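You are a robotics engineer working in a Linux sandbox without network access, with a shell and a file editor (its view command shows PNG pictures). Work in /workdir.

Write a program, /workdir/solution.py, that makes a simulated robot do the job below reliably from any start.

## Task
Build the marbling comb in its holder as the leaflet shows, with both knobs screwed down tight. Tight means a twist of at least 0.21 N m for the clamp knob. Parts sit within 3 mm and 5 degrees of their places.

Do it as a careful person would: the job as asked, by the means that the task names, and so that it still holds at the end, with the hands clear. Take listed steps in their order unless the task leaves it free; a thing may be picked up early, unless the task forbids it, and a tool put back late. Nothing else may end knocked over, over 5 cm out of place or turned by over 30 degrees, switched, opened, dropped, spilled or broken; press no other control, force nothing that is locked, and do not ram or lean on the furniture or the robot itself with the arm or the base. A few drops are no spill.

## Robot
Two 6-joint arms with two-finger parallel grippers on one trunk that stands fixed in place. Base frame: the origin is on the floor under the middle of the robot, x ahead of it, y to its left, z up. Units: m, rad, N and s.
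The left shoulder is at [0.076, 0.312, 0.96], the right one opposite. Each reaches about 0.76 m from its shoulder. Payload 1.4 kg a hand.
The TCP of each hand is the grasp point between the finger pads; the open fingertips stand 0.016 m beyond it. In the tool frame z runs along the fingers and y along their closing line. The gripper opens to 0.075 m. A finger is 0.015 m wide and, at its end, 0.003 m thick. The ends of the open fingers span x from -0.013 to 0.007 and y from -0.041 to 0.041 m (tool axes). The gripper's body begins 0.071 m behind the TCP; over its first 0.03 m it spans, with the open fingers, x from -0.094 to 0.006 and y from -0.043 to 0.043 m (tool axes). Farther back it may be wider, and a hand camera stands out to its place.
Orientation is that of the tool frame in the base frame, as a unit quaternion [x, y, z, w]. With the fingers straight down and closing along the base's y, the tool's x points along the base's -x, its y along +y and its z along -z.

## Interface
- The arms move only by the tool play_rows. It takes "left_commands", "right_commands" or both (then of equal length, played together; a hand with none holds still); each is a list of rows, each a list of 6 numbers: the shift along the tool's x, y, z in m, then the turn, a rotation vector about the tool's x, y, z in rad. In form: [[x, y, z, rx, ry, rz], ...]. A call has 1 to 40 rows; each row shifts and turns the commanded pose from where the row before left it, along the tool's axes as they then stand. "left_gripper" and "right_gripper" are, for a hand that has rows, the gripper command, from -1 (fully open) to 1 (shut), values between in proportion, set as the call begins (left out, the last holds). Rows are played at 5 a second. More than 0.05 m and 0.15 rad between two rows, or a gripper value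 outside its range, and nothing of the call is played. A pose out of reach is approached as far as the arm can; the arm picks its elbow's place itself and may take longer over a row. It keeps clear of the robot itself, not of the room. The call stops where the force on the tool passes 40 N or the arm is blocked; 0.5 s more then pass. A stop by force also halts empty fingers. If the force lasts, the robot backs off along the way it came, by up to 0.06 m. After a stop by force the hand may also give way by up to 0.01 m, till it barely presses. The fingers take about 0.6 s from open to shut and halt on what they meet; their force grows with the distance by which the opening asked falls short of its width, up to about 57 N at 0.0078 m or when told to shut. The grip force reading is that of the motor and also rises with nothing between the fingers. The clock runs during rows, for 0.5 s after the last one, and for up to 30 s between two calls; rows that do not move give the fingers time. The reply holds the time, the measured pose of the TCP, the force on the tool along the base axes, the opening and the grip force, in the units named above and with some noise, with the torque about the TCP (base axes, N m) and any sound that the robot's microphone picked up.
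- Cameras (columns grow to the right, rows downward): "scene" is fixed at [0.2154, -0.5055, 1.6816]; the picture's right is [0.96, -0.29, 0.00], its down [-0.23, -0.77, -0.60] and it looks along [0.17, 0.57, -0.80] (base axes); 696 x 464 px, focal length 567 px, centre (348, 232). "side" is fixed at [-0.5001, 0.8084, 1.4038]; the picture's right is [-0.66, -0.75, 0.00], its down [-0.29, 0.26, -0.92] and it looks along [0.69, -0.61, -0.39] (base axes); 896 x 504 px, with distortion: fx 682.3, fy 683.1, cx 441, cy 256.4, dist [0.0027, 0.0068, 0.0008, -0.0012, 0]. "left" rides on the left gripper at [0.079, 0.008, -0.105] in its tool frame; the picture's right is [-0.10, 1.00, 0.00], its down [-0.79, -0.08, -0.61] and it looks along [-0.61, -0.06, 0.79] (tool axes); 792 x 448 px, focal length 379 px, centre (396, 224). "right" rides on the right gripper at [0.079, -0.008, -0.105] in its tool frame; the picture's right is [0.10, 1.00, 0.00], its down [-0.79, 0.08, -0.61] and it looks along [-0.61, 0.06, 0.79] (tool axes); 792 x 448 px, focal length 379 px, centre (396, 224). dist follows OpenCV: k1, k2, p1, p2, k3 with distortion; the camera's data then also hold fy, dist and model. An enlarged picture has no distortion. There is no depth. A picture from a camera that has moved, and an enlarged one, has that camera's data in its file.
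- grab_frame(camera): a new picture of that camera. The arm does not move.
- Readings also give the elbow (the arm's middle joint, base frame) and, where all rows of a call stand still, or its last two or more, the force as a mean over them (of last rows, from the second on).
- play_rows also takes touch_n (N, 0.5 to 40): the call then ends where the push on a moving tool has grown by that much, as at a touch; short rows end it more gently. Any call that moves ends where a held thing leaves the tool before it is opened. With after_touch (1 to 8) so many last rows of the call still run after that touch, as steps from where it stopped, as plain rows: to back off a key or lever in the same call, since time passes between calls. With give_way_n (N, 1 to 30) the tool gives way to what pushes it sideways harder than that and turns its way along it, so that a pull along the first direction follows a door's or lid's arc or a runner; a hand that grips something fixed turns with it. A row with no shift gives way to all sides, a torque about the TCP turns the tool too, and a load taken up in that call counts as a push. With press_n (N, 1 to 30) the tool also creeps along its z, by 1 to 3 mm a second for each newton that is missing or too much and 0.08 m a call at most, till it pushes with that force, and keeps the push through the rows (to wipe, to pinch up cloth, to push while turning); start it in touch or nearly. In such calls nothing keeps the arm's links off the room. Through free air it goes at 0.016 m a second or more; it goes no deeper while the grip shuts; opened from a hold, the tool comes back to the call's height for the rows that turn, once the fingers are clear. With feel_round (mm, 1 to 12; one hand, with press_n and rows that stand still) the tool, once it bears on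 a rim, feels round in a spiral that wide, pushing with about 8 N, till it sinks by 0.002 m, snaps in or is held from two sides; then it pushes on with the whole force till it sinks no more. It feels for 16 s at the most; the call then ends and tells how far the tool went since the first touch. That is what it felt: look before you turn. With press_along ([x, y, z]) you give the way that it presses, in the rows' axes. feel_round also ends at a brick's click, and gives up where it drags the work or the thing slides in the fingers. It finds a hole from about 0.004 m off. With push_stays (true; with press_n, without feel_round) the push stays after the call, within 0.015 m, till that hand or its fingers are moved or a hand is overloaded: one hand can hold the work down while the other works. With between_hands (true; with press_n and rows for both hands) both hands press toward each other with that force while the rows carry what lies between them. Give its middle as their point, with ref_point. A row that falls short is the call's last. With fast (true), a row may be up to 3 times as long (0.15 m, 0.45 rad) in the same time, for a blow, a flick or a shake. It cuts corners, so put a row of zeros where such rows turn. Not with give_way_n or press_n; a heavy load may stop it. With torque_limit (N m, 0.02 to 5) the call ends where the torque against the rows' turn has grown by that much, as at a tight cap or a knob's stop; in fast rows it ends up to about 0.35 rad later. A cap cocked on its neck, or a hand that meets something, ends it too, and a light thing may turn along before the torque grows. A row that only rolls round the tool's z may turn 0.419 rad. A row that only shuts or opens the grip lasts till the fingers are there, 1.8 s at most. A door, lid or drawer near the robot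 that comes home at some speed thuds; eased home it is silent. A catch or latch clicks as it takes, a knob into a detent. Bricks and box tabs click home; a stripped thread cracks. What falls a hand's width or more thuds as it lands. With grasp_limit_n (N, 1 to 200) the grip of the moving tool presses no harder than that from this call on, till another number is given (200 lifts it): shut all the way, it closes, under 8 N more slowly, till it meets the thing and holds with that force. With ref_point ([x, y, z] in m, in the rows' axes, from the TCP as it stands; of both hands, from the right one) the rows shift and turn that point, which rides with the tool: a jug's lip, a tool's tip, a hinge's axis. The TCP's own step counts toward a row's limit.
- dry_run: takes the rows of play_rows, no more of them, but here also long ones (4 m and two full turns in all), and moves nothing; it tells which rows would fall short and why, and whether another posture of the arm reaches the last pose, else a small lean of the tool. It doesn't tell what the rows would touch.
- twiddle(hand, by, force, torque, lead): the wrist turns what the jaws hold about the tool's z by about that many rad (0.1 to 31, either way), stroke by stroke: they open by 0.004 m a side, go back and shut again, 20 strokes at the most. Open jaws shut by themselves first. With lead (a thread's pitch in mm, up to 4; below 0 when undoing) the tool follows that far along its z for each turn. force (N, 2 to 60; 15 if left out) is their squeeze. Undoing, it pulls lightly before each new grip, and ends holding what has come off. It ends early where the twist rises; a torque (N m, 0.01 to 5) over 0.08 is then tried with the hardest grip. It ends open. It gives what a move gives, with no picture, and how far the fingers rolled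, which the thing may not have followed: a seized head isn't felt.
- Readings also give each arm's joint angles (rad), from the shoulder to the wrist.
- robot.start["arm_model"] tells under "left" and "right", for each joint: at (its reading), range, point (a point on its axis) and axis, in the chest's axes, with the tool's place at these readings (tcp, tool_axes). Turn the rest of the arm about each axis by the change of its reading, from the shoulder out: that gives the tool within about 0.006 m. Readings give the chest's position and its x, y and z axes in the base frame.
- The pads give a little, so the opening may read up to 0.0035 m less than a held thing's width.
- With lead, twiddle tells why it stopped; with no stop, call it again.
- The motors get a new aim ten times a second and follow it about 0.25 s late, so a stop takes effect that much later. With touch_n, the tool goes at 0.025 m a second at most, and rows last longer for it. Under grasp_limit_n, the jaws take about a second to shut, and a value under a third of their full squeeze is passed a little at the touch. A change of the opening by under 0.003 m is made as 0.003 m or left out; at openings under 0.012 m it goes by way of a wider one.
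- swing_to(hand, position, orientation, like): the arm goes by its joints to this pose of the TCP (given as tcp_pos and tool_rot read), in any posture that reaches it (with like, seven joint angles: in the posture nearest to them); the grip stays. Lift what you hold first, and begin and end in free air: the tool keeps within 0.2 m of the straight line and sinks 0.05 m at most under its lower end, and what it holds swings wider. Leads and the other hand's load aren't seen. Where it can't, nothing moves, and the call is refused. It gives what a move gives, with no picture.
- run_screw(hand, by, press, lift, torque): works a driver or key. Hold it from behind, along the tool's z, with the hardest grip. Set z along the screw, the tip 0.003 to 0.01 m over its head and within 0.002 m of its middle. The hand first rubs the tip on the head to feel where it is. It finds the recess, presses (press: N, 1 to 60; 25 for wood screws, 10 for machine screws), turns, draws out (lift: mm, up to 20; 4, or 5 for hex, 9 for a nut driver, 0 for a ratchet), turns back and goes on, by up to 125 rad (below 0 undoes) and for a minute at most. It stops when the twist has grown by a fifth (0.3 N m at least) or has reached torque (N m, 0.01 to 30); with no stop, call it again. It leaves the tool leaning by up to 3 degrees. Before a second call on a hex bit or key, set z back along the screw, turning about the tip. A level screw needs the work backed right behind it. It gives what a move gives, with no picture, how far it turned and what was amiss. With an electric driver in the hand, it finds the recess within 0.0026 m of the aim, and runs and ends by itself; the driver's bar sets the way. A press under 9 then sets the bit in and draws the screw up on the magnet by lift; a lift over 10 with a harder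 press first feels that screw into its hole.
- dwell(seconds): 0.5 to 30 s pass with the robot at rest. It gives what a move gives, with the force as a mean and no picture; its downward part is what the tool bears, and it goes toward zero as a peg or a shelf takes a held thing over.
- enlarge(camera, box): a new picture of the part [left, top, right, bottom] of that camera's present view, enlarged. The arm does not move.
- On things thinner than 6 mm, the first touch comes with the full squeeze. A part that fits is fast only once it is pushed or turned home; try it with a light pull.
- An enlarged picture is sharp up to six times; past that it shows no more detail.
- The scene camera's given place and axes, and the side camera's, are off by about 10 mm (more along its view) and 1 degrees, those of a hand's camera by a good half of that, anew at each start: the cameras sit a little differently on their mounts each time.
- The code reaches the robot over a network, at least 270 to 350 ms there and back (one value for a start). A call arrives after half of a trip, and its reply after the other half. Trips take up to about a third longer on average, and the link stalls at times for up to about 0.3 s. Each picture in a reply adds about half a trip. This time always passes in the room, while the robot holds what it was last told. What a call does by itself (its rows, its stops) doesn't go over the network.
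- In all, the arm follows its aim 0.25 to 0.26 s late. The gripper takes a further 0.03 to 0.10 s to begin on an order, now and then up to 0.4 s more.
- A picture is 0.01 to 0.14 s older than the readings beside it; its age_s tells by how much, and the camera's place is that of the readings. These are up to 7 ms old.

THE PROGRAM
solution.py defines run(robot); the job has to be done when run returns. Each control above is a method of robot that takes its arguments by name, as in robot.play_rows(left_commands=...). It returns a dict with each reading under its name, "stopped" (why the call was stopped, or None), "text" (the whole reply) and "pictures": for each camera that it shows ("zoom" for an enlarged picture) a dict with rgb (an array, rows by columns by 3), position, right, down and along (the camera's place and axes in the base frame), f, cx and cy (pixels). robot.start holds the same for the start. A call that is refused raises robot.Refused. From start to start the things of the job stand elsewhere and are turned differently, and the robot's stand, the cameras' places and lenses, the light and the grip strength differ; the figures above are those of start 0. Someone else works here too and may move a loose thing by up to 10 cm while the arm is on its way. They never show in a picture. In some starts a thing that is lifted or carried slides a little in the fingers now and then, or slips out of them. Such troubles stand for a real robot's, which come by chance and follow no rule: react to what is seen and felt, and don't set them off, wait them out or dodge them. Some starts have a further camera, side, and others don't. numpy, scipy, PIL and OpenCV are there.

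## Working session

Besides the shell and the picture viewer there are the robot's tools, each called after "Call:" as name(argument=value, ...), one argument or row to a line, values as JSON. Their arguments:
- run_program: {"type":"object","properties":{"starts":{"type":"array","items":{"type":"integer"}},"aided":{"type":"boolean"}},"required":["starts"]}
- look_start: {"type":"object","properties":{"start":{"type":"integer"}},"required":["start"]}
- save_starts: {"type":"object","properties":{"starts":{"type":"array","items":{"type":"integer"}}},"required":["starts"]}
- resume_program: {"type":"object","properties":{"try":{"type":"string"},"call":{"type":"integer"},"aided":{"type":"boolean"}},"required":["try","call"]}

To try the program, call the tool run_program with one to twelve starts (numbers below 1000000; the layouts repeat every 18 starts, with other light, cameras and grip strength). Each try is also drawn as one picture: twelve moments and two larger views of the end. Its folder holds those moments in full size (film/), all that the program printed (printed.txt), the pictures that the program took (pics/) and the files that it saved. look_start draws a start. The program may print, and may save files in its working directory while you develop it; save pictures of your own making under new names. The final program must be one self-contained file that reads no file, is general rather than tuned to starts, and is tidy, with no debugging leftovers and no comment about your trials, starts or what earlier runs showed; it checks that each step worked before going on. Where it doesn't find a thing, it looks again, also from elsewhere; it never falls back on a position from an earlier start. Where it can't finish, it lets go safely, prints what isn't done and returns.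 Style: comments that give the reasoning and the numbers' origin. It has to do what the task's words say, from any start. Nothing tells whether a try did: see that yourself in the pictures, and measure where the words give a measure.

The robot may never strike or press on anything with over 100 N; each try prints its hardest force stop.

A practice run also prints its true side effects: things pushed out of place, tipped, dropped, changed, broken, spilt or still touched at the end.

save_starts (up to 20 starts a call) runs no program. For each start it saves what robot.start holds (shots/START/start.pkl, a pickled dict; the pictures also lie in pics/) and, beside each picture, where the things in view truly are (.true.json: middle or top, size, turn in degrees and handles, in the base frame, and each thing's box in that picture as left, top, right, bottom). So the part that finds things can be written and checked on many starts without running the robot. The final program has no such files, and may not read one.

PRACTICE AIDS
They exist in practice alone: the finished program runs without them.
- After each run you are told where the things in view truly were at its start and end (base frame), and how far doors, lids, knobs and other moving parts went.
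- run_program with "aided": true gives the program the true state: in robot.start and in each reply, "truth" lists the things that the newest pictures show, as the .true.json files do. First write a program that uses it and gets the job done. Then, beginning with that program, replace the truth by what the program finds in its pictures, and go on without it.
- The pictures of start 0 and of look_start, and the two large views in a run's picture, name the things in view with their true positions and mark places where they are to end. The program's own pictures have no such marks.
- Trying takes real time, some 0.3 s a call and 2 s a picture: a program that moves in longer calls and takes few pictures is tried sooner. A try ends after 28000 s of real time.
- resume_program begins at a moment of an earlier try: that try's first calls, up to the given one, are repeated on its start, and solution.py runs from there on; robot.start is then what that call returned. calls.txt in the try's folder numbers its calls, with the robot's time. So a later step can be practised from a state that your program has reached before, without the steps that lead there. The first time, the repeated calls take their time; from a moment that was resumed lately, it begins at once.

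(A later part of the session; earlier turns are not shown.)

```bash
cd /workdir; for s in 0 15; do grep -c . runs/015_start$s/log.txt; grep 'PLAN\|^off\|^in \[\|seated\|TROUBLE' runs/015_start$s/log.txt | tr '\n' ' ' | sed 's/PLAN/\n/g; s/  */ /g' | cut -c1-220; echo; done; tail -3 runs/015_start0/log.txt; echo; tac runs/015_start10/log.txt | sed '/PLAN/q' | tac | grep -v '^view\|^look\|^settle\|^play' | cut -c1-150
```

```text
555

 thick pin (12.5, -17.0, 0) 1.0 45.0 8 off [ 0.2 -0.1 2.4] in [-1.1 0.4 -8.4] seated 0.94 163 [ 0.8 0.5 1.1 -0.1 -0.1 0. ] 
 thick pin (12.5, -51.0, 0) 1.0 45.0 2 off [ 0.5 -0.4 1.9] in [-0.1 0.7 -8.4] seated 0.92 133 [-0.1 -0.1 0.2 -0.1 -0.5 0. ] 
 thick pin (12.5, -85.0, 0) 1.0 45.0 2 off [-0.1 0.2 2.7] in [-1.2 0.4 -7.5] seated 0.94 131 [-0.4 0.2 0.6 -0.1 -0.3 0. ] 
 thick pin (12.5, 17.0, 0) 1.0 42.5 -5 off [ 1.3 -1. 5.6] off [0.8 2.2 3.4] off [-1.5 -0.7 0.7] in [ 0.6 0.8 -6.4] seated 0.94 162 [ 0.6 -0.3 0.4 0.1 -0.4 0. ] 
 thick pin (12.5, 51.0, 0) 1.0 45.0 4 off [-0.4 1.4 1.8] off [-0.2 0.9 2.8] off [-0.5 -0.5 3.5] in [-0.6 -0.1 -8.3] seated 0.93 158 [ 0.5 -0.2 0.7 -0.1 -0.2 -0. ] 
 thick pin (12.5, 85.0, 0) 1.0 45.0 5 off [0.8 0.2 1.4] off [0.2 0.2 2.4] in [-0.4 0.6 -6.7] seated 0.93 161 [ 0.7 -0.7 -0. -0.1 -0.2 0. ] 
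 thin pin (-12.5, 0, 0) 1.0 45.0 -2 off [-0.5 -0.4 2.8] in [-1. 0.8 -6.5] seated 0.95 165 [ 0.8 -0.5 0.3 -0.1 -0.2 -0. ] 
 thin pin (-12.5, 34, 0) 1.0 45.0 10 off [0.9 1. 2.3] off [0.1 1.1 4.3] off [-0.1 -0.4 3.3] in [-1.1 0.7 -8.8] seated 0.91 158 [ 0.7 0.9 0.5 -0.1 -0.3 0. ] 
 thin pin (-12.5, 68, 0) 1.0 40.0 2 off [-0.1 -0.5 2.1] in [-0.3 -0.4 -5.9] seated 0.92 165 [ 0.5 -0.9 -0.4 -0.1 -0.2 0. ] 
 thin pin (-12.5, 102, 0) 1.0 45.0 3 off [0.1 0.2 2.1] in [-0.4 -0.1 -7.2] seated 0.93 160 [ 0.9 -1.3 0.2 -0.2 -0.3 -0. ] 
 thin pin (-12.5, -34, 0) 1.0 45.0 6 TROUBLE no clear way for the left hand 

778

 thick pin (12.5, -17.0, 0) 1.0 45.0 0 off [ 0.1 -1.9 2.7] off [-0.5 0. 1.5] in [ 0.3 -1.2 -7.2] seated 0.94 162 [ 0.1 0.7 0.1 0. -0.1 0. ] 
 thick pin (12.5, -51.0, 0) 1.0 45.0 -4 off [-0.2 -1.6 1.7] off [ 1.3 -0.1 2.3] off [-1.1 0.9 2.1] in [ 0.5 -0.2 -5.5] seated 0.93 161 [ 0.5 1.4 -0. -0. -0.1 0. ] 
 thick pin (12.5, -85.0, 0) 1.0 45.0 -5 off [ 1.6 -1.2 6.1] off [ 0.2 -0.6 3.7] in [ 0.1 -1. -7.4] seated 0.94 161 [ 0.2 1.5 0.3 0.2 -0.1 0. ] 
 thick pin (12.5, 17.0, 0) 1.0 50.0 -15 off [1.3 0.6 2.3] off [ 0.1 -1.7 5.4] off [-0.1 -0.2 0.8] in [-0.6 0.4 -5.3] seated 0.91 156 [ 0.4 -1.7 -0.5 0.3 -0.2 0. ] 
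 thick pin (12.5, 51.0, 0) 1.0 47.5 -17 off [ 0.7 -0. 3.5] off [-0.3 1. 3.2] off [0.4 1. 2.3] in [-1.4 -0.4 -5.5] seated 0.91 158 [0.6 0.5 0.3 0.1 0. 0. ] 
 thick pin (12.5, 85.0, 0) 1.0 45.0 -7 off [-0.4 0.4 2. ] in [ 0.4 0.7 -7.7] seated 0.93 161 [ 0.1 -1.1 -0.4 -0.1 -0.1 0. ] 
 thin pin (-12.5, 0, 0) 1.0 47.5 -1 off [ 0.2 -0.3 2.9] in [-1.9 -1.5 -6.7] seated 0.91 157 [-0.2 -1.8 0.2 0. -0.3 -0. ] 
 thin pin (-12.5, 34, 0) 1.0 45.0 -12 off [1.5 1.7 1.6] off [ 0.7 -1. 4.4] off [-0.2 -0.7 3.9] in [ 6. -1.8 -1.5] off [-0.6 -0.2 3. ] in [ 0.5 0.3 -5.3] seated 0.91 163 [ 1.1 0.3 0.1 -0. -0.4 -0. ] 
 thin pin (-12.5, 68, 0) 1.0 45.0 -8 off [0.2 0.4 2.5] in [ 5.6 -2.1 -1.7] off [-2. -0.4 0. ] off [ 1.1 -0.1 4.2] off [0.7 2. 2.1] in [ 7.3 -2.3 -1.8] off [-0.8 -2.6 3.6] off [1.4 1.1 3.1] off [0.6 0.3 3.4] in [ 0.2 1. -
 thin pin (-12.5, 102, 0) 1.0 45.0 -9 off [-0.4 -0.4 1.9] in [-1.8 -0.4 -6.8] seated 0.88 161 [ 0.1 -0.8 0.2 -0.2 -0.3 0. ] 
 thin pin (-12.5, -34, 0) 1.0 45.0 2 TROUBLE no clear way for the left hand 

seated 0.93 160 [ 0.9 -1.3  0.2 -0.2 -0.3 -0. ]
PLAN thin pin (-12.5, -34, 0) 1.0 45.0 6
TROUBLE no clear way for the left hand

PLAN thin pin (-12.5, 0, 0) 0.99 67.5 -36
inspect thin pin 0.92 210 0.79 [ 1.  -1.7 -0.5 -0.1 -1.8 -0. ]
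in hand 0.83 161 [ 0.9 -0.1 -0. ] tip [-1.2  1.  -0.2]
bar 0.93 142 [-0.2 -1.8  2.5] [-0.5 -0.2  0.2]
in hand 0.88 169 [0.1 0.1 0. ] tip [-1.8  0.1 -0.3]
bar 0.98 168 [0.7 0.7 0.1] [-0. -0. -0.]
off [-1.8  0.2  2.1]
in hand 0.82 158 [-0.2 -0.4 -0. ] tip [-0.6 -0.1 -0.1]
bar 0.96 162 [-0.2 -0.3  0.3] [ 0. -0.  0.]
off [0.1 0.7 2.9]
in hand 0.9 173 [-0.2  0.8  0. ] tip [ 1.2 -0.2  0.3]
bar 0.97 167 [-0.7 -1.   0.6] [ 0.   0.  -0.1]
off [ 1.   1.  -0.2]
in [ 3.1 -2.1 -1.4]
in hand 0.84 162 [-0.2 -0.2 -0. ] tip [-1.9 -0.1 -0.3]
bar 0.96 155 [-0.7 -1.  -0.3] [-0.  -0.  -0.1]
in hand 0.83 159 [-0.  -0.1 -0. ] tip [ 0.2 -0.  -0. ]
bar 0.95 159 [-0.2 -0.2 -0.5] [0.1 0.  0. ]
off [0.2 0.4 2.9]
in [ 5.1 -1.9 -1.2]
in hand 0.85 163 [-0.1  0.4 -0. ] tip [-0.5 -0.1  0. ]
bar 0.96 163 [1.4 1.3 0.7] [-0.1 -0.1  0.1]
in hand 0.83 161 [-0. -0. -0.] tip [0.1 0.  0. ]
bar 0.98 163 [-0.1  0.2  0.1] [-0.  0.  0.]
off [-0.3 -0.5  3.3]
in [ 1.4 -1.2 -1.9]
in hand 0.83 160 [-0.   0.1 -0. ] tip [ 0.2 -0.   0.1]
bar 0.97 170 [0.8 0.7 0.2] [-0.  -0.   0.1]
in hand 0.84 163 [-0.   0.1 -0. ] tip [-0.1 -0.  -0. ]
bar 0.96 167 [-0.3  0.2 -0.9] [0.  0.1 0. ]
off [ 0.4 -0.5  2.3]
in [ 3.4 -2.2 -1.1]
TROUBLE a thin pin does not enter its hole
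```

```bash
cd /workdir && wc -l src/*.py dev/*.py && cat build.py
```

```text
    22 src/05_dev.py
   296 src/10_geometry.py
   263 src/20_vision.py
    90 src/25_parts.py
   313 src/30_arm.py
   261 src/40_bench.py
   142 src/50_pins.py
    33 dev/common.py
    18 dev/e1.py
    23 dev/e2.py
    18 dev/e3.py
    27 dev/e4.py
    21 dev/e5.py
    56 dev/e6.py
     6 dev/e7.py
    17 dev/e8.py
    16 dev/fake.py
    28 dev/kin.py
    19 dev/kin0.py
    50 dev/lib0.py
  1387 dev/sol.py
   100 dev/sv.py
    10 dev/t1.py
    48 dev/t10.py
    13 dev/t11.py
    25 dev/t12.py
    19 dev/t13.py
    14 dev/t14.py
    11 dev/t15.py
     7 dev/t16.py
    33 dev/t17.py
    23 dev/t18.py
    10 dev/t19.py
    26 dev/t2.py
    45 dev/t20.py
    41 dev/t21.py
    21 dev/t22.py
    10 dev/t23.py
     6 dev/t24.py
    15 dev/t25.py
    11 dev/t26.py
    12 dev/t27.py
    14 dev/t28.py
    28 dev/t3.py
    29 dev/t4.py
    16 dev/t5.py
    17 dev/t6.py
    75 dev/t7.py
    40 dev/t8.py
    19 dev/t9.py
   167 dev/vis0.py
  4011 total
"""build.py [extra.py] -> solution.py and dev/sol.py ; build.py final -> stripped"""
import sys, glob
files=sorted(glob.glob('/workdir/src/[0-9]*.py'))
args=sys.argv[1:]
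text=''.join(open(f).read() for f in files)
open('/workdir/dev/sol.py','w').write(text)
if args==['final']:
    text=''.join(l for l in text.splitlines(True) if not l.rstrip().endswith('# DEV'))
elif args==['lib']: sys.exit()
else:
    for a in args: text+='\n'+open(a).read()
open('/workdir/solution.py','w').write(text)
```

```bash
cd /workdir && cat src/00*.py src/05_dev.py src/10_geometry.py
```

```text
import pickle as _pickle, time as _time, os as _os  # DEV
import numpy as _np  # DEV
_np.set_printoptions(precision=4, suppress=True, linewidth=200)  # DEV
_LOG = None  # DEV
_VIEWS = []  # DEV
_ONLINE = [False]  # DEV
def note(*a):  # DEV
    global _LOG  # DEV
    if not _ONLINE[0]: return print(*a) if _os.environ.get('V') else None  # DEV
    _LOG = _LOG or open('log.txt', 'w')  # DEV
    print(*a, file=_LOG, flush=True)  # DEV
def keep_view(v, mount):  # DEV
    _VIEWS.append(dict(side=v.side, angles=v.angles, opening=v.opening, p=v.pose.p, R=v.pose.R, white=v.white, mount=(mount.p, mount.R)))  # DEV
    note('view', len(_VIEWS) - 1)  # DEV
    if _ONLINE[0]: _pickle.dump(_VIEWS, open('views.pkl', 'wb'))  # DEV
def dump_views(name, views, **more):  # DEV
    _pickle.dump(dict(views=[dict(side=v.side, p=v.pose.p, R=v.pose.R, f=v.f, c=v.centre, white=v.white, covered=_np.packbits(v.covered), rgb=v.rgb) for v in views], **more), open(name, 'wb'))  # DEV
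UNITS = _np.r_[[1e-3] * 3, [_np.pi / 180] * 3]  # DEV
_KEPT = []  # DEV
def keep(view, *things):  # DEV
    _KEPT.append((len(_VIEWS) - 1, [(t.shape.name, t.pose.p, t.pose.R) for t in things]))  # DEV
    if _ONLINE[0]: _pickle.dump(_KEPT, open('kept.pkl', 'wb'))  # DEV
import collections
import functools
import itertools

import cv2
import numpy as np
from scipy.spatial.transform import Rotation

MM = 1e-3
DEG = np.pi / 180
UP = np.array([0.0, 0.0, 1.0])
SIDE = {"left": 1, "right": -1}


class Trouble(Exception):
    """A step did not work; the caller looks again and tries anew."""


# ---------------------------------------------------------------- geometry

def unit(v):
    v = np.asarray(v, float)
    return v / np.maximum(np.linalg.norm(v, axis=-1, keepdims=True), 1e-12)


def norm(v):
    return np.linalg.norm(v, axis=-1)


def turn(vector):
    """Rotation matrices of rotation vectors."""
    vector = np.asarray(vector, float)
    matrices = Rotation.from_rotvec(vector.reshape(-1, 3)).as_matrix()
    return matrices.reshape(vector.shape + (3,))


def turn_vector(matrix):
    return Rotation.from_matrix(matrix.reshape(-1, 3, 3)).as_rotvec().reshape(matrix.shape[:-1])


def about(axis, angle):
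    """Rotation matrices about the x (0), y (1) or z (2) axis."""
    return turn(np.multiply.outer(angle, np.eye(3)[axis]))


def wrap(angle, period=2 * np.pi):
    return (angle + period / 2) % period - period / 2


def bearing(v):
    return np.arctan2(v[..., 1], v[..., 0])


def grid(*axes):
    return np.stack(np.meshgrid(*axes, indexing="ij"), -1).reshape(-1, len(axes))


class Pose:
    """A rigid placement, or a stack of them; `@` applies it to a pose or to points."""

    def __init__(self, p=(0, 0, 0), R=np.eye(3)):
        p, R = np.asarray(p, float), np.asarray(R, float)
        stack = np.broadcast_shapes(p.shape[:-1], R.shape[:-2])
        self.p, self.R = np.broadcast_to(p, stack + (3,)), np.broadcast_to(R, stack + (3, 3))

    def __matmul__(self, other):
        if isinstance(other, Pose):
            return Pose(self.p + (self.R @ other.p[..., None])[..., 0], self.R @ other.R)
        points = np.asarray(other, float)
        if points.ndim == 1:
            return self.p + self.R @ points
        return points @ np.swapaxes(self.R, -1, -2) + self.p[..., None, :]

    def __add__(self, shift):
        return Pose(self.p + shift, self.R)

    def __getitem__(self, index):
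        return Pose(self.p[index], self.R[index])

    @property
    def inv(self):
        back = np.swapaxes(self.R, -1, -2)
        return Pose(-(back @ self.p[..., None])[..., 0], back)

    @property
    def yaw(self):
        return bearing(self.R[..., 0])

    def turned(self, vector, centre):
        """This pose swung by a rotation vector round a fixed point."""
        R = turn(vector)
        return Pose(centre + (R @ (self.p - centre)[..., None])[..., 0], R @ self.R)

    def minus(self, other):
        """Shift and rotation vector that lead from the other pose to this one."""
        return np.concatenate([self.p - other.p, turn_vector(self.R @ np.swapaxes(other.R, -1, -2))], -1)


def level(p, yaw=0.0):
    return Pose(p, about(2, yaw))


def hand_turn(heading, tilt):
    """Tool axes with a level closing line and the fingers tilted from straight down toward `heading`."""
    return about(2, heading) @ about(1, np.pi - np.asarray(tilt))


def jacobian(function, x):
    here = function(x)
    return np.column_stack([(function(x + 1e-6 * e) - here) / 1e-6 for e in np.eye(len(x))])


def gauss_newton(residuals, x, steps=4):
    """Least squares on residuals given in standard deviations (those beyond 3 count ever less).

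    Returns the solution and its covariance.
    """
    x = np.array(x, float)
    for _ in range(steps):
        r = residuals(x)
        J = jacobian(residuals, x)
        weighted = J.T / np.hypot(1, r / 3)
        x -= np.linalg.solve(weighted @ J, weighted @ r)
    return x, np.linalg.inv(weighted @ J)


RANDOM = np.random.default_rng(0)


def anneal(score, spread, count=3000, rounds=7):
    """The best-scoring vector within +-spread, by random search in shrinking steps."""
    spread = np.asarray(spread, float)
    x = RANDOM.uniform(-1, 1, (4 * count, len(spread))) * spread
    for k in range(rounds):
        best = x[np.argsort(-score(x))[:60]]
        x = best[RANDOM.integers(60, size=count)] + RANDOM.normal(size=(count, len(spread))) * spread * 0.2 * 0.6 ** k
        x[:60] = best
    scores = score(x)
    return x[scores.argmax()], scores.max()


# ---------------------------------------------------------------- solids
# A solid gives the edges that a camera at `eye` sees (points and tangents), tells which
# points it hides, and how far points are from it.

def line_points(a, b, step):
    n = max(2, int(round(norm(b - a) / step)))
    return a + (np.arange(n)[:, None] + 0.5) / n * (b - a), np.tile(unit(b - a), (n, 1))


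def spaced(a, b, step=5 * MM):
    return np.linspace(a, b, int(np.linalg.norm(b - a) / step) + 2)


def arc_points(centre, radius, first, last, step):
    n = max(4, int(round((last - first) * radius / step)))
    a = first + (last - first) * (np.arange(n) + 0.5) / n
    return centre + radius * np.c_[np.cos(a), np.sin(a), 0 * a], np.c_[-np.sin(a), np.cos(a), 0 * a]


def polygon(radius, corners, centre=(0, 0)):
    """A regular polygon whose flats are `radius` from its middle, one of them facing +x."""
    a = 2 * np.pi * (np.arange(corners) + 0.5) / corners
    return np.c_[np.cos(a), np.sin(a)] * radius / np.cos(np.pi / corners) + centre


class Prism:
    """An upright prism on a convex, counter-clockwise polygon."""

    def __init__(self, corners, foot, top, step=6 * MM):
        self.corners, self.foot, self.top, self.step = np.array(corners, float), foot, top, step
        sides = unit(np.roll(self.corners, -1, 0) - self.corners)
        outward = np.c_[sides[:, 1], -sides[:, 0], np.zeros(len(sides))]
        self.normals = np.vstack([outward, UP, -UP])
        self.offsets = np.r_[(outward[:, :2] * self.corners).sum(1), top, -foot]

    def edges(self, eye):
        facing, n, found = self.normals @ eye > self.offsets, len(self.corners), []
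        for i in range(n):
            a, b = self.corners[i], self.corners[(i + 1) % n]
            for other, start, end in ((n, np.r_[a, self.top], np.r_[b, self.top]),
                                      (n + 1, np.r_[a, self.foot], np.r_[b, self.foot]),
                                      ((i - 1) % n, np.r_[a, self.foot], np.r_[a, self.top])):
                if facing[i] or facing[other]:
                    found.append(line_points(start, end, self.step))
        return found

    def hides(self, eye, points, margin):
        room, speed = self.offsets + margin - points @ self.normals.T, (eye - points) @ self.normals.T
        t = room / np.where(np.abs(speed) < 1e-12, 1e-12, speed)
        return np.where(speed < 0, t, 0).max(1).clip(0) < np.where(speed >= 0, t, 1).min(1).clip(None, 1)

    def distance(self, points):
        beyond = points @ self.normals.T - self.offsets
        side, end = beyond[..., :-2].max(-1), beyond[..., -2:].max(-1)
        return np.where((side > 0) & (end > 0), np.hypot(side, end), np.maximum(side, end))

    def skin(self):
        """Points on the sides and top, 5 mm apart at most: too close for a fingertip to pass between."""
        ring = np.vstack([spaced(a, b) for a, b in zip(self.corners, np.roll(self.corners, -1, 0))])
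        top = grid(*map(spaced, self.corners.min(0), self.corners.max(0)), [self.top])
        sides = [np.c_[ring, np.full(len(ring), z)] for z in spaced(self.foot, self.top)]
        return np.vstack(sides + [top[self.distance(top) < 1e-6]])


def box(xs, ys, zs, step=6):
    """A box from its extents in mm."""
    (x0, x1), (y0, y1), (z0, z1) = (np.sort(v) * MM for v in (xs, ys, zs))
    return Prism([(x0, y0), (x1, y0), (x1, y1), (x0, y1)], z0, z1, step * MM)


class Rod(Prism):
    """An upright cylinder, or a cone with two radii (foot, top); sizes in mm."""

    def __init__(self, radii, zs, centre=(0, 0), rims=(True, True), step=1.0):
        self.radii, self.rims = np.broadcast_to(radii, 2) * MM, rims
        self.centre = np.r_[centre, 0] * MM
        outline = polygon(0.97 * self.radii.min(), 12, self.centre[:2])
        super().__init__(outline, zs[0] * MM, zs[1] * MM, step * MM)

    def edges(self, eye):
        v, found = eye - self.centre, []
        slope = (self.radii[1] - self.radii[0]) / (self.top - self.foot)
        cosine = (self.radii[0] + slope * (v[2] - self.foot)) / np.hypot(v[0], v[1])
        facing, half = bearing(v), np.arccos(np.clip(cosine, -1, 1))
        ends = self.centre + self.foot * UP, self.centre + self.top * UP
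        if abs(cosine) < 1:
            for a in (facing - half, facing + half):
                out = np.array([np.cos(a), np.sin(a), 0])
                found.append(line_points(ends[0] + self.radii[0] * out, ends[1] + self.radii[1] * out, self.step))
        for end, radius, whole, drawn in zip(ends, self.radii, (v[2] < self.foot, v[2] > self.top), self.rims):
            seen = np.pi if whole else half
            if drawn and seen > 0:
                found.append(arc_points(end, radius, facing - seen, facing + seen, self.step))
        return found


class Mark:
    """Something that shows edges but has no body."""

    def hides(self, eye, points, margin):
        return np.zeros(len(points), bool)

    def distance(self, points):
        return np.ones(points.shape[:-1])

    def skin(self):
        return np.zeros((0, 3))


class Hole(Mark):
    """The rim of a hole in a top face; sizes in mm."""

    def __init__(self, centre, radius):
        self.centre, self.radius = np.array(centre) * MM, radius * MM

    def edges(self, eye):
        return [arc_points(self.centre, self.radius, 0, 2 * np.pi, 0.8 * MM)] if eye[2] > self.centre[2] else []


class Wire(Mark):
    """A line through given points that shows as an edge from wherever it is looked at."""

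    def __init__(self, points, step):
        self.points, self.step = points, step

    def edges(self, eye):
        return [line_points(a, b, self.step) for a, b in zip(self.points, self.points[1:])]


class Shape:
    """Solids that make up one kind of thing, and patches (colour, points) that help to find it."""

    def __init__(self, name, solids, patches=()):
        self.name, self.solids, self.patches = name, solids, patches
        skin = np.vstack([solid.skin() for solid in solids])
        self.skin = skin[np.unique((skin / (1.5 * MM)).round(), axis=0, return_index=True)[1]]


class Thing:
    """A shape at a pose."""

    def __init__(self, shape, pose):
        self.shape, self.pose = shape, pose

    def at(self, pose):
        return Thing(self.shape, pose)

    def hides(self, eye, points, margin=0.7 * MM):
        back = self.pose.inv
        eye, points = back @ eye, back @ points
        return np.any([solid.hides(eye, points, margin) for solid in self.shape.solids], 0)

    def distance(self, points):
        points = self.pose.inv @ points
        return np.min([solid.distance(points) for solid in self.shape.solids], 0)cat: 'src/00*.py': No such file or directory
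```

```bash
cd /workdir && cat src/20_vision.py src/25_parts.py
```

```text
# ---------------------------------------------------------------- pictures

class View:
    """A picture with the pose of its camera (x to the right, y down, z along the view)."""

    def __init__(self, picture, pose=None, white=None):
        self.rgb, self.f = picture["rgb"], picture["f"]
        self.centre = np.array([picture["cx"], picture["cy"]]) - 0.5
        self.size = np.array(self.rgb.shape[1::-1])
        axes = np.column_stack([picture["right"], picture["down"], picture["along"]])
        self.pose = pose or Pose(picture["position"], turn(turn_vector(axes)))
        self.covered = np.zeros(self.rgb.shape[:2], bool)
        self.white = self.find_white() if white is None else white
        self.layers = {}

    def find_white(self):
        """The colour of the bright, neutral surfaces: it takes out exposure and colour cast."""
        pixels = self.rgb[:self.size[1] * 6 // 10:4, ::4].reshape(-1, 3) + 4.0
        neutral = np.abs(np.diff(np.log(pixels))).max(1) < 0.2
        neutral &= pixels[:, 1] > 0.5 * np.percentile(pixels[:, 1], 80)
        return np.median(pixels[neutral] if neutral.any() else pixels, 0)

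    def project(self, points):
        local = self.pose.inv @ points
        return self.centre + self.f * local[..., :2] / np.maximum(local[..., 2:], MM)

    def ray(self, pixels):
        flat = (np.asarray(pixels, float) - self.centre) / self.f
        return np.concatenate([flat, np.ones_like(flat[..., :1])], -1) @ self.pose.R.T

    def on_level(self, pixels, height):
        ray = self.ray(pixels)
        return self.pose.p + ray * (height - self.pose.p[2]) / np.minimum(ray[..., 2:], -1e-3)

    def shows(self, pixels, margin=2):
        """Whether pixels lie in the picture and are not behind the fingers."""
        inside = np.all((pixels >= margin) & (pixels <= self.size - 1 - margin), -1)
        at = np.where(inside[..., None], pixels + 0.5, 0).astype(int)
        return inside & ~self.covered[at[..., 1], at[..., 0]]

    def layer(self, name):
        """The smoothed picture ("rgb"), its "tint", the way its "edges" run, or its match with a named colour."""
        if name not in self.layers:
            if name == "rgb":
                image = cv2.GaussianBlur(self.rgb.astype(np.float32), (0, 0), 0.7)
            elif name == "tint":
                red, green, blue = np.moveaxis(np.log((self.layer("rgb") + 4) / self.white), -1, 0)
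                image = np.dstack([red - green, green - blue, green])
            elif name == "edges":  # doubled angles, so that blurring keeps lines and cancels speckle
                dx, dy = (cv2.Sobel(np.sqrt(self.layer("rgb")), -1, *order) for order in ((1, 0), (0, 1)))
                strength = (dx * dx + dy * dy).sum(-1, keepdims=True)
                image = np.dstack([(dx * dx - dy * dy).sum(-1), 2 * (dx * dy).sum(-1)]) / (strength + 6)
                image = 2 * cv2.GaussianBlur(image, (0, 0), 2.5)
            elif name.startswith("not "):
                image = 1 - self.layer(name[4:])
            else:
                tint, spread = COLOURS[name]
                image = np.exp(-0.5 * (((self.layer("tint") - tint) / spread) ** 2).sum(-1) ** 2 / 4)
            self.layers[name] = image.astype(np.float32)
        return self.layers[name]

    def sample(self, name, pixels):
        image, flat = self.layer(name), np.asarray(pixels, np.float32).reshape(-1, 2)
        rows = np.resize(flat, (len(flat) // 1000 + 1, 1000, 2))  # cv2.remap takes no long rows
        values = cv2.remap(image, rows, None, cv2.INTER_LINEAR, borderMode=cv2.BORDER_REPLICATE)
        return values.reshape((-1,) + image.shape[2:])[:len(flat)].reshape(np.shape(pixels)[:-1] + image.shape[2:])


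def outline(view, thing, others=()):
    """Points and tangents, in the thing's frame, of those of its edges that the view shows."""
    eye = thing.pose.inv @ view.pose.p
    points, tangents = map(np.concatenate, zip(*[edge for solid in thing.shape.solids for edge in solid.edges(eye)]))
    placed = thing.pose @ points
    seen = view.shows(view.project(placed), 3) & ~thing.hides(view.pose.p, placed, -0.3 * MM)
    for other in others:
        seen[seen] = ~other.hides(view.pose.p, placed[seen])
    return points[seen], tangents[seen]


def find_edges(view, points, tangents, reach):
    """Across each outline point: its normal, and the place and strength of up to three steps in colour."""
    pixels = view.project(points)
    along = unit(view.project(points + 1e-4 * tangents) - pixels)
    normals = np.c_[-along[:, 1], along[:, 0]]
    steps = np.arange(-reach - 1.5, reach + 1.6, 0.5)
    scan = pixels[:, None] + steps[:, None] * normals[:, None]
    colours = sum(view.sample("rgb", scan + k * along[:, None]) for k in (-1, 0, 1)) / 3
    slope = norm(colours[:, 2:] - colours[:, :-2])
    before, here, after = slope[:, :-2], slope[:, 1:-1], slope[:, 2:]
    peak = (here >= before) & (here > after) & (here > np.maximum(2.5, 0.2 * slope.max(1, keepdims=True)))
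    places = steps[2:-2] + 0.25 * (before - after) / np.minimum(before - 2 * here + after, -1e-6)
    best = np.argsort(-(peak * np.sqrt(here) * np.exp(-0.5 * (places / reach) ** 2)), 1)[:, :3]
    places, strengths = (np.take_along_axis(v, best, 1) for v in (places, here * peak))
    return normals, (pixels * normals).sum(1)[:, None] + places, strengths


Fit = collections.namedtuple("Fit", "pose share count score information")


def as_root(spread):
    return np.diag(spread) if np.ndim(spread) == 1 else spread


def track(views, thing, spread, reaches=(6, 4, 2.5), others=(), pivot=None, start=None):
    """Pulls a thing's outline onto the edges in the views, beginning at `start` or at its own pose.

    `spread` is how far its own pose may be off (shift and turn round `pivot`, base axes; six standard
    deviations or a root of their covariance), and `reaches` how many pixels to search in each round.
    The fit tells what share and count of the outline's points then lie on an edge.
    """
    slack = max(1.0, views[0].f / 950)  # in a much enlarged picture, the models' own errors exceed a pixel
    root = as_root(spread)
    pose, stiffness = start or thing.pose, np.linalg.inv(root @ root.T)
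    pivot = np.zeros(3) if pivot is None else thing.pose.inv @ pivot
    for reach in reaches:
        scans = []
        for view in views:
            points, tangents = outline(view, thing.at(pose), others)
            if len(points):
                scans.append((view, points) + find_edges(view, pose @ points, tangents @ pose.R.T, reach * slack))
        for step in range(1, 6):
            width, centre = slack * max(0.9, reach * 0.55 ** step), pose @ pivot
            drift = np.r_[centre - thing.pose @ pivot, pose.minus(thing.pose)[3:]]
            information, pull, misses = stiffness.copy(), -stiffness @ drift, [[np.inf]]
            for view, points, normals, places, strengths in scans:
                placed = pose @ points
                local = view.pose.inv @ placed
                gaps = places - (view.project(placed) * normals).sum(1)[:, None]
                weights = np.minimum(strengths / 12, 1) / (1 + (gaps / width) ** 2) ** 2
                pick = np.arange(len(gaps)), weights.argmax(1)
                across = np.c_[normals, -(normals * local[:, :2]).sum(1) / local[:, 2]] * view.f / local[:, 2:]
                across = across @ view.pose.R.T
                J = np.c_[across, np.cross(placed - centre, across)]
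                weighted = J.T * weights[pick] / width ** 2
                information += weighted @ J
                pull += weighted @ gaps[pick]
                misses.append(np.where(strengths[pick] > 0, np.abs(gaps[pick]) / slack, np.inf))
            change = np.linalg.solve(information, pull)
            pose = pose.turned(change[3:], centre) + change[:3]
    misses = np.concatenate(misses)
    score = np.mean(1 / (1 + misses ** 2)) - 0.003 * drift @ stiffness @ drift
    return Fit(pose, np.mean(misses < 1.2), np.sum(misses < 1.2), score, information)


def polish(views, thing, spread, others, pivot, start, tries=10):
    """Tracks, then tries again from shaken poses: the few edges that tell a thing's range are easily mistaken."""
    root = as_root(spread)
    best = track(views, thing, root, (6, 4, 2.5), others, pivot, start)
    for _ in range(tries):
        shake = np.linalg.inv(best.information / 12 ** 2 + np.linalg.inv(root @ root.T))
        change = np.linalg.cholesky(shake) @ RANDOM.normal(size=6)
        start = best.pose.turned(change[3:], best.pose @ (thing.pose.inv @ pivot)) + change[:3]
        best = max(best, track(views, thing, root, (4, 2.5), others, pivot, start), key=lambda fit: fit.score)
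    return best


def colour_match(view, poses, patches, unseen=0.3):
    """For a stack of poses of a thing: how well its patches show their colours."""
    total = 0
    for colour, points in patches:
        pixels = view.project(poses @ points)
        total = total + np.where(view.shows(pixels), view.sample(colour, pixels), unseen).mean(-1)
    return total / len(patches)


def locate(views, thing, spread, others=(), pivot=None, by_colour=True, tries=10):
    """Finds a thing that may be too far off for tracking: by its colours, then by the run of its edges."""
    root, pivot, patches = as_root(spread), thing.pose.p if pivot is None else pivot, by_colour and thing.shape.patches

    def poses(x):
        change = x @ root.T
        return thing.pose.turned(change[..., 3:], pivot) + change[..., :3]

    def colours(x):
        return np.mean([colour_match(view, poses(x), patches) for view in views], 0) if patches else 0

    start = anneal(colours, [3] * 6, rounds=3)[0] if patches else np.zeros(6)
    probes = []
    for view in views:
        points, tangents = outline(view, thing.at(poses(start)), others)
        if len(points) > 10:
            pixels = view.project(poses(start) @ points)
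            along = unit(view.project(poses(start) @ (points + 1e-4 * tangents)) - pixels)
            share = np.minimum(norm(np.diff(pixels, axis=0, append=pixels[-1:])), 6) ** 2
            pick = RANDOM.choice(len(points), 160 // len(views), p=share / share.sum())
            x, y = along[pick].T
            probes.append((view, points[pick], np.c_[y * y - x * x, -2 * x * y]))

    def score(x):
        total = colours(start + x) - 0.003 * ((start + x) ** 2).sum(-1)
        for view, points, ways in probes:
            pixels = view.project(poses(start + x) @ points)
            total += ((view.sample("edges", pixels) * ways).sum(-1).clip(0) * view.shows(pixels)).mean(-1) / len(probes)
        return total

    change, _ = anneal(score, [1.5 if patches else 3] * 6, 1500, 8)
    return polish(views, thing, 1.5 * root, others, pivot, poses(start + change), tries)


class Scan:
    """Level maps of where a colour shows in all views at once: a thing stands out only at its own height."""

    STEP, CORNER, CELLS = 2 * MM, np.array([0.05, -0.8]), (500, 800)

    def __init__(self, views, screens):
        self.views, self.maps, self.masks = views, {}, []
        for view in views:
            hidden = view.covered.astype(np.uint8)
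            for points in screens:
                ahead = points[(view.pose.inv @ points)[:, 2] > 0.02]
                if len(ahead):
                    cv2.fillConvexPoly(hidden, cv2.convexHull(view.project(ahead).round().astype(np.int32)), 1)
            self.masks.append(1 - hidden.astype(np.float32))

    def map(self, colour, height):
        key = colour, round(height / (4 * MM))
        if colour.startswith("not "):
            return 1 - self.map(colour[4:], height)
        if key not in self.maps:
            total, weight = np.zeros((2,) + self.CELLS, np.float32)
            rows, columns = np.indices(self.CELLS, np.float32, sparse=True)
            for view, mask in zip(self.views, self.masks):
                lens = np.array([[view.f, 0, view.centre[0]], [0, view.f, view.centre[1]], [0, 0, 1]])
                corner = np.r_[self.CORNER, key[1] * 4 * MM] - view.pose.p
                H = lens @ view.pose.R.T @ np.column_stack([(0, self.STEP, 0), (self.STEP, 0, 0), corner])
                seen, match = (cv2.warpPerspective(image, H, self.CELLS[::-1], flags=cv2.WARP_INVERSE_MAP | cv2.INTER_LINEAR)
                               for image in (mask, view.layer(colour)))
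                depth = H[2, 0] * columns + H[2, 1] * rows + H[2, 2]
                seen *= (depth > 0.05) * 0.3 / np.maximum(depth, 0.2)  # a view from 0.3 m counts as one
                total += seen * match
                weight += seen
            self.maps[key] = (total / (weight + 0.4)).ravel()
        return self.maps[key]

    def search(self, shape, rests, least, taken=()):
        """Yields (score, thing), best first, for a shape in any of the resting poses shifted over the table."""
        found = []
        for rest in rests:
            inner = np.zeros(self.CELLS, bool)
            inner[100:-100, 100:-100] = True
            if len(shape.skin) > 500:  # large things can do with a coarser grid
                inner[::2] = inner[:, ::2] = False
            cells = np.flatnonzero(inner.ravel() & (self.map(shape.patches[0][0], rest.p[2]) > 0.3))
            score = 1
            for colour, points in shape.patches:
                placed = rest @ points
                shifts = (placed[:, :2] / self.STEP).round().astype(int) @ [self.CELLS[1], 1]
                maps = {z: self.map(colour, z) for z in set(placed[:, 2].round(3))}
                score = score * np.mean([maps[z][cells + k] for k, z in zip(shifts, placed[:, 2].round(3))], 0)
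            found += [(score[k], cells[k], rest) for k in np.flatnonzero(score > least)]
        found.sort(key=lambda entry: -entry[0])
        poses = Pose(np.array([np.r_[self.CORNER + self.STEP * np.array(divmod(cell, self.CELLS[1])), rest.p[2]]
                               for _, cell, rest in found]).reshape(-1, 3), np.array([rest.R for *_, rest in found]).reshape(-1, 3, 3))
        cores = poses @ shape.patches[0][1][::len(shape.patches[0][1]) // 20 + 1]
        free = np.ones(len(found), bool)
        while True:
            for thing in taken:  # no two things share their colour's patch
                free[free] = (thing.distance(cores[free]) < 6 * MM).mean(-1) < 0.15
            if not free.any():
                return
            taken = [Thing(shape, poses[free.argmax()])]
            yield found[free.argmax()][0], taken[0]


# ---------------------------------------------------------------- the kit
# Sizes are in mm, from fitting each part's outline to calibrated pictures.

# Tints are log(red/green), log(green/blue) and log(green), each relative to the neutral surfaces;
# the second triple is how far shading and reflections move them.
COLOURS = {
    "pale wood": ((0.18, 0.33, -0.1), (0.05, 0.07, 0.35)),
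    "wood": ((0.28, 0.38, -0.25), (0.08, 0.11, 0.4)),
    "dark wood": ((0.30, 0.22, -0.9), (0.09, 0.09, 0.4)),
    "neutral": ((0.0, 0.0, -0.1), (0.06, 0.07, 0.4)),
    "paper": ((0.01, 0.02, 0.4), (0.08, 0.1, 0.2)),
    "red": ((0.96, 0.02, -0.88), (0.24, 0.13, 0.7)),
    "blue": ((-0.47, -0.39, -0.45), (0.18, 0.12, 0.5)),
    "yellow": ((0.11, 1.05, -0.05), (0.09, 0.33, 0.5)),
    "black": ((0.0, -0.02, -1.2), (0.1, 0.12, 0.45)),
}


def ring(radius, z, count=12):
    return np.c_[polygon(radius, count), np.full(count, z)] * MM


def board(half_x, half_y, z=0):
    """Patches of a wooden rectangle: wood just within its rim and none just beyond."""
    def rim(x, y):
        return np.r_[grid((-x, x), np.arange(-y, y, 12), [z]), grid(np.arange(-x, x, 4), (-y, y), [z])] * MM
    return [("wood", rim(half_x - 6, half_y - 6)), ("not wood", rim(half_x + 12, half_y + 12))]


# The pin bar's frame: origin in the middle of its top, x away from the robot, y along the bar.
BAR_HEIGHT = 71 * MM
STUD_Y, STUD_HEIGHT = 128, 38.7
THICK_HOLES = [(12.5, 34 * (k + 0.5), 0) for k in range(-3, 3)]
THIN_HOLES = [(-12.5, 34 * k, 0) for k in range(-3, 4)]
PEG_HOLES = [(0, 153 * s, 0) for s in (-1, 1)]
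BAR = Shape("pin bar", [box((-25.1, 25.1), (-180.1, 180.1), (-12, 0))]
            + [Rod(2.9, (0, STUD_HEIGHT), (0, s * STUD_Y), rims=(False, False), step=2) for s in (-1, 1)]
            + [Hole(c, r) for holes, r in ((THICK_HOLES, 2.56), (THIN_HOLES, 1.64), (PEG_HOLES, 4.08)) for c in holes])
HOLDER = Shape("holder", BAR.solids + [box((-39.5, 39.5), (-199.6, 199.6), (-71, -64.8), 10)]
               + [box((-35.6, 35.6), (s * 166.7, s * 189.7), (-64.8, -2.4)) for s in (-1, 1)], [
    ("pale wood", grid((-20, 0, 20), np.linspace(-172, 172, 12), [0]) * MM),
    ("dark wood", np.r_[grid([-33], np.linspace(-190, 190, 14), [-65]), grid([-35], (-178, 178), (-50, -30, -10)),
                        grid((-20, 0, 20), (-185, 185), [-2])] * MM),
    ("neutral", np.r_[grid([-50], np.linspace(-190, 190, 12), [-71]), grid((-30, 0, 30), (-210, 210), [-2])] * MM)])

HEAD = 11  # the height of a pin's or peg's head; their origin is in the middle of the head, the tip below it


def headed(name, colour, head, shaft, length, point):
    """A pin or peg from the radii of its head and shaft, its length and the length of its point."""
    top, tip = HEAD / 2, HEAD / 2 - length
    shape = Shape(name, [Rod(head, (-top, top - 0.8), step=0.6),
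                         Rod((head, head - 0.8), (top - 0.8, top), rims=(False, True), step=0.6),
                         Rod(shaft, (tip + point, -top), rims=(False, False)),
                         Rod((0.23 * shaft, shaft), (tip, tip + point), rims=(True, False), step=0.3)],
                  [(colour, np.r_[ring(head - 2.5, 3, 6), ring(head - 2.5, -3, 6)]),
                   ("not " + colour, np.r_[ring(head + 6, 0, 10), grid([0], [0], (-top - 9, top + 9)) * MM])])
    shape.colour, shape.head, shape.tip = colour, head * MM, tip * MM * UP
    return shape


THICK = headed("thick pin", "red", 6, 2.5, 61, 5.5)
THIN = headed("thin pin", "blue", 6, 1.5, 61, 5)
PEG = headed("guide peg", "yellow", 8, 4, 43, 5)
PEG.patches.append(("wood", grid([0], [0], np.linspace(-30, -14, 5)) * MM))

# A knob's origin is in the middle of its octagonal grip, under which sits a round boss.
KNOB = Shape("knob", [Prism(polygon(14.78 * MM, 8), -6 * MM, 6 * MM, MM), Hole((0, 0, 6), 3.28),
                      Rod(8, (-12, -6), rims=(True, False))],
             [("black", np.r_[ring(11, 4), ring(6, 0, 6)]), ("not black", ring(27, 0))])

# The origin of the strips and of a pin block is in the middle of their top face.
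CORK_THICKNESS, CLAMP_THICKNESS = 4, 11.5
STRIP_HOLES = [Hole((0, s * STUD_Y, 0), 3.6) for s in (-1, 1)]
CORK = Shape("cork strip", [box((-22, 22), (-168, 168), (-CORK_THICKNESS, 0), 4)] + STRIP_HOLES, board(22, 168))
CLAMP = Shape("clamp bar", [box((-22, 22), (-168, 168), (-CLAMP_THICKNESS, 0), 4),
                            box((-8.5, 8.5), (-74, 74), (0, 26.5), 4)] + STRIP_HOLES, board(22, 168))
BLOCK = Shape("pin block", [box((-36, 36), (-76, 76), (-26, 0), 4)], board(36, 76))
RACK_HEIGHT = 12
RACK = Shape("rack", [box((-63.5, 63.5), (s * 95, s * 107), (0, RACK_HEIGHT), 3) for s in (-1, 1)]
             + [box((-8, 8), (-95, 95), (0, 3), 4)])

# The leaflet's frame lies in its face, x across it and z up along it; it leans back from its foot.
LEAFLET_LEAN = 30 * DEG
LEAFLET = Shape("leaflet", [box((0, 1.5), (-210, 210), (0, 330), 8)],
                [("paper", np.r_[grid([0], (-205, 205), np.arange(10, 320, 20)), grid([0], np.arange(-200, 201, 20), (4, 14))] * MM),
                 ("not paper", np.r_[grid([0], (-222, 222), np.arange(10, 320, 20)), grid([-9], np.arange(-200, 201, 20), [-8])] * MM)])
LEAFLET.skin = grid([0], np.linspace(-210, 210, 36), np.linspace(0, 330, 28)) * MM  # no fingertip comes near it
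```

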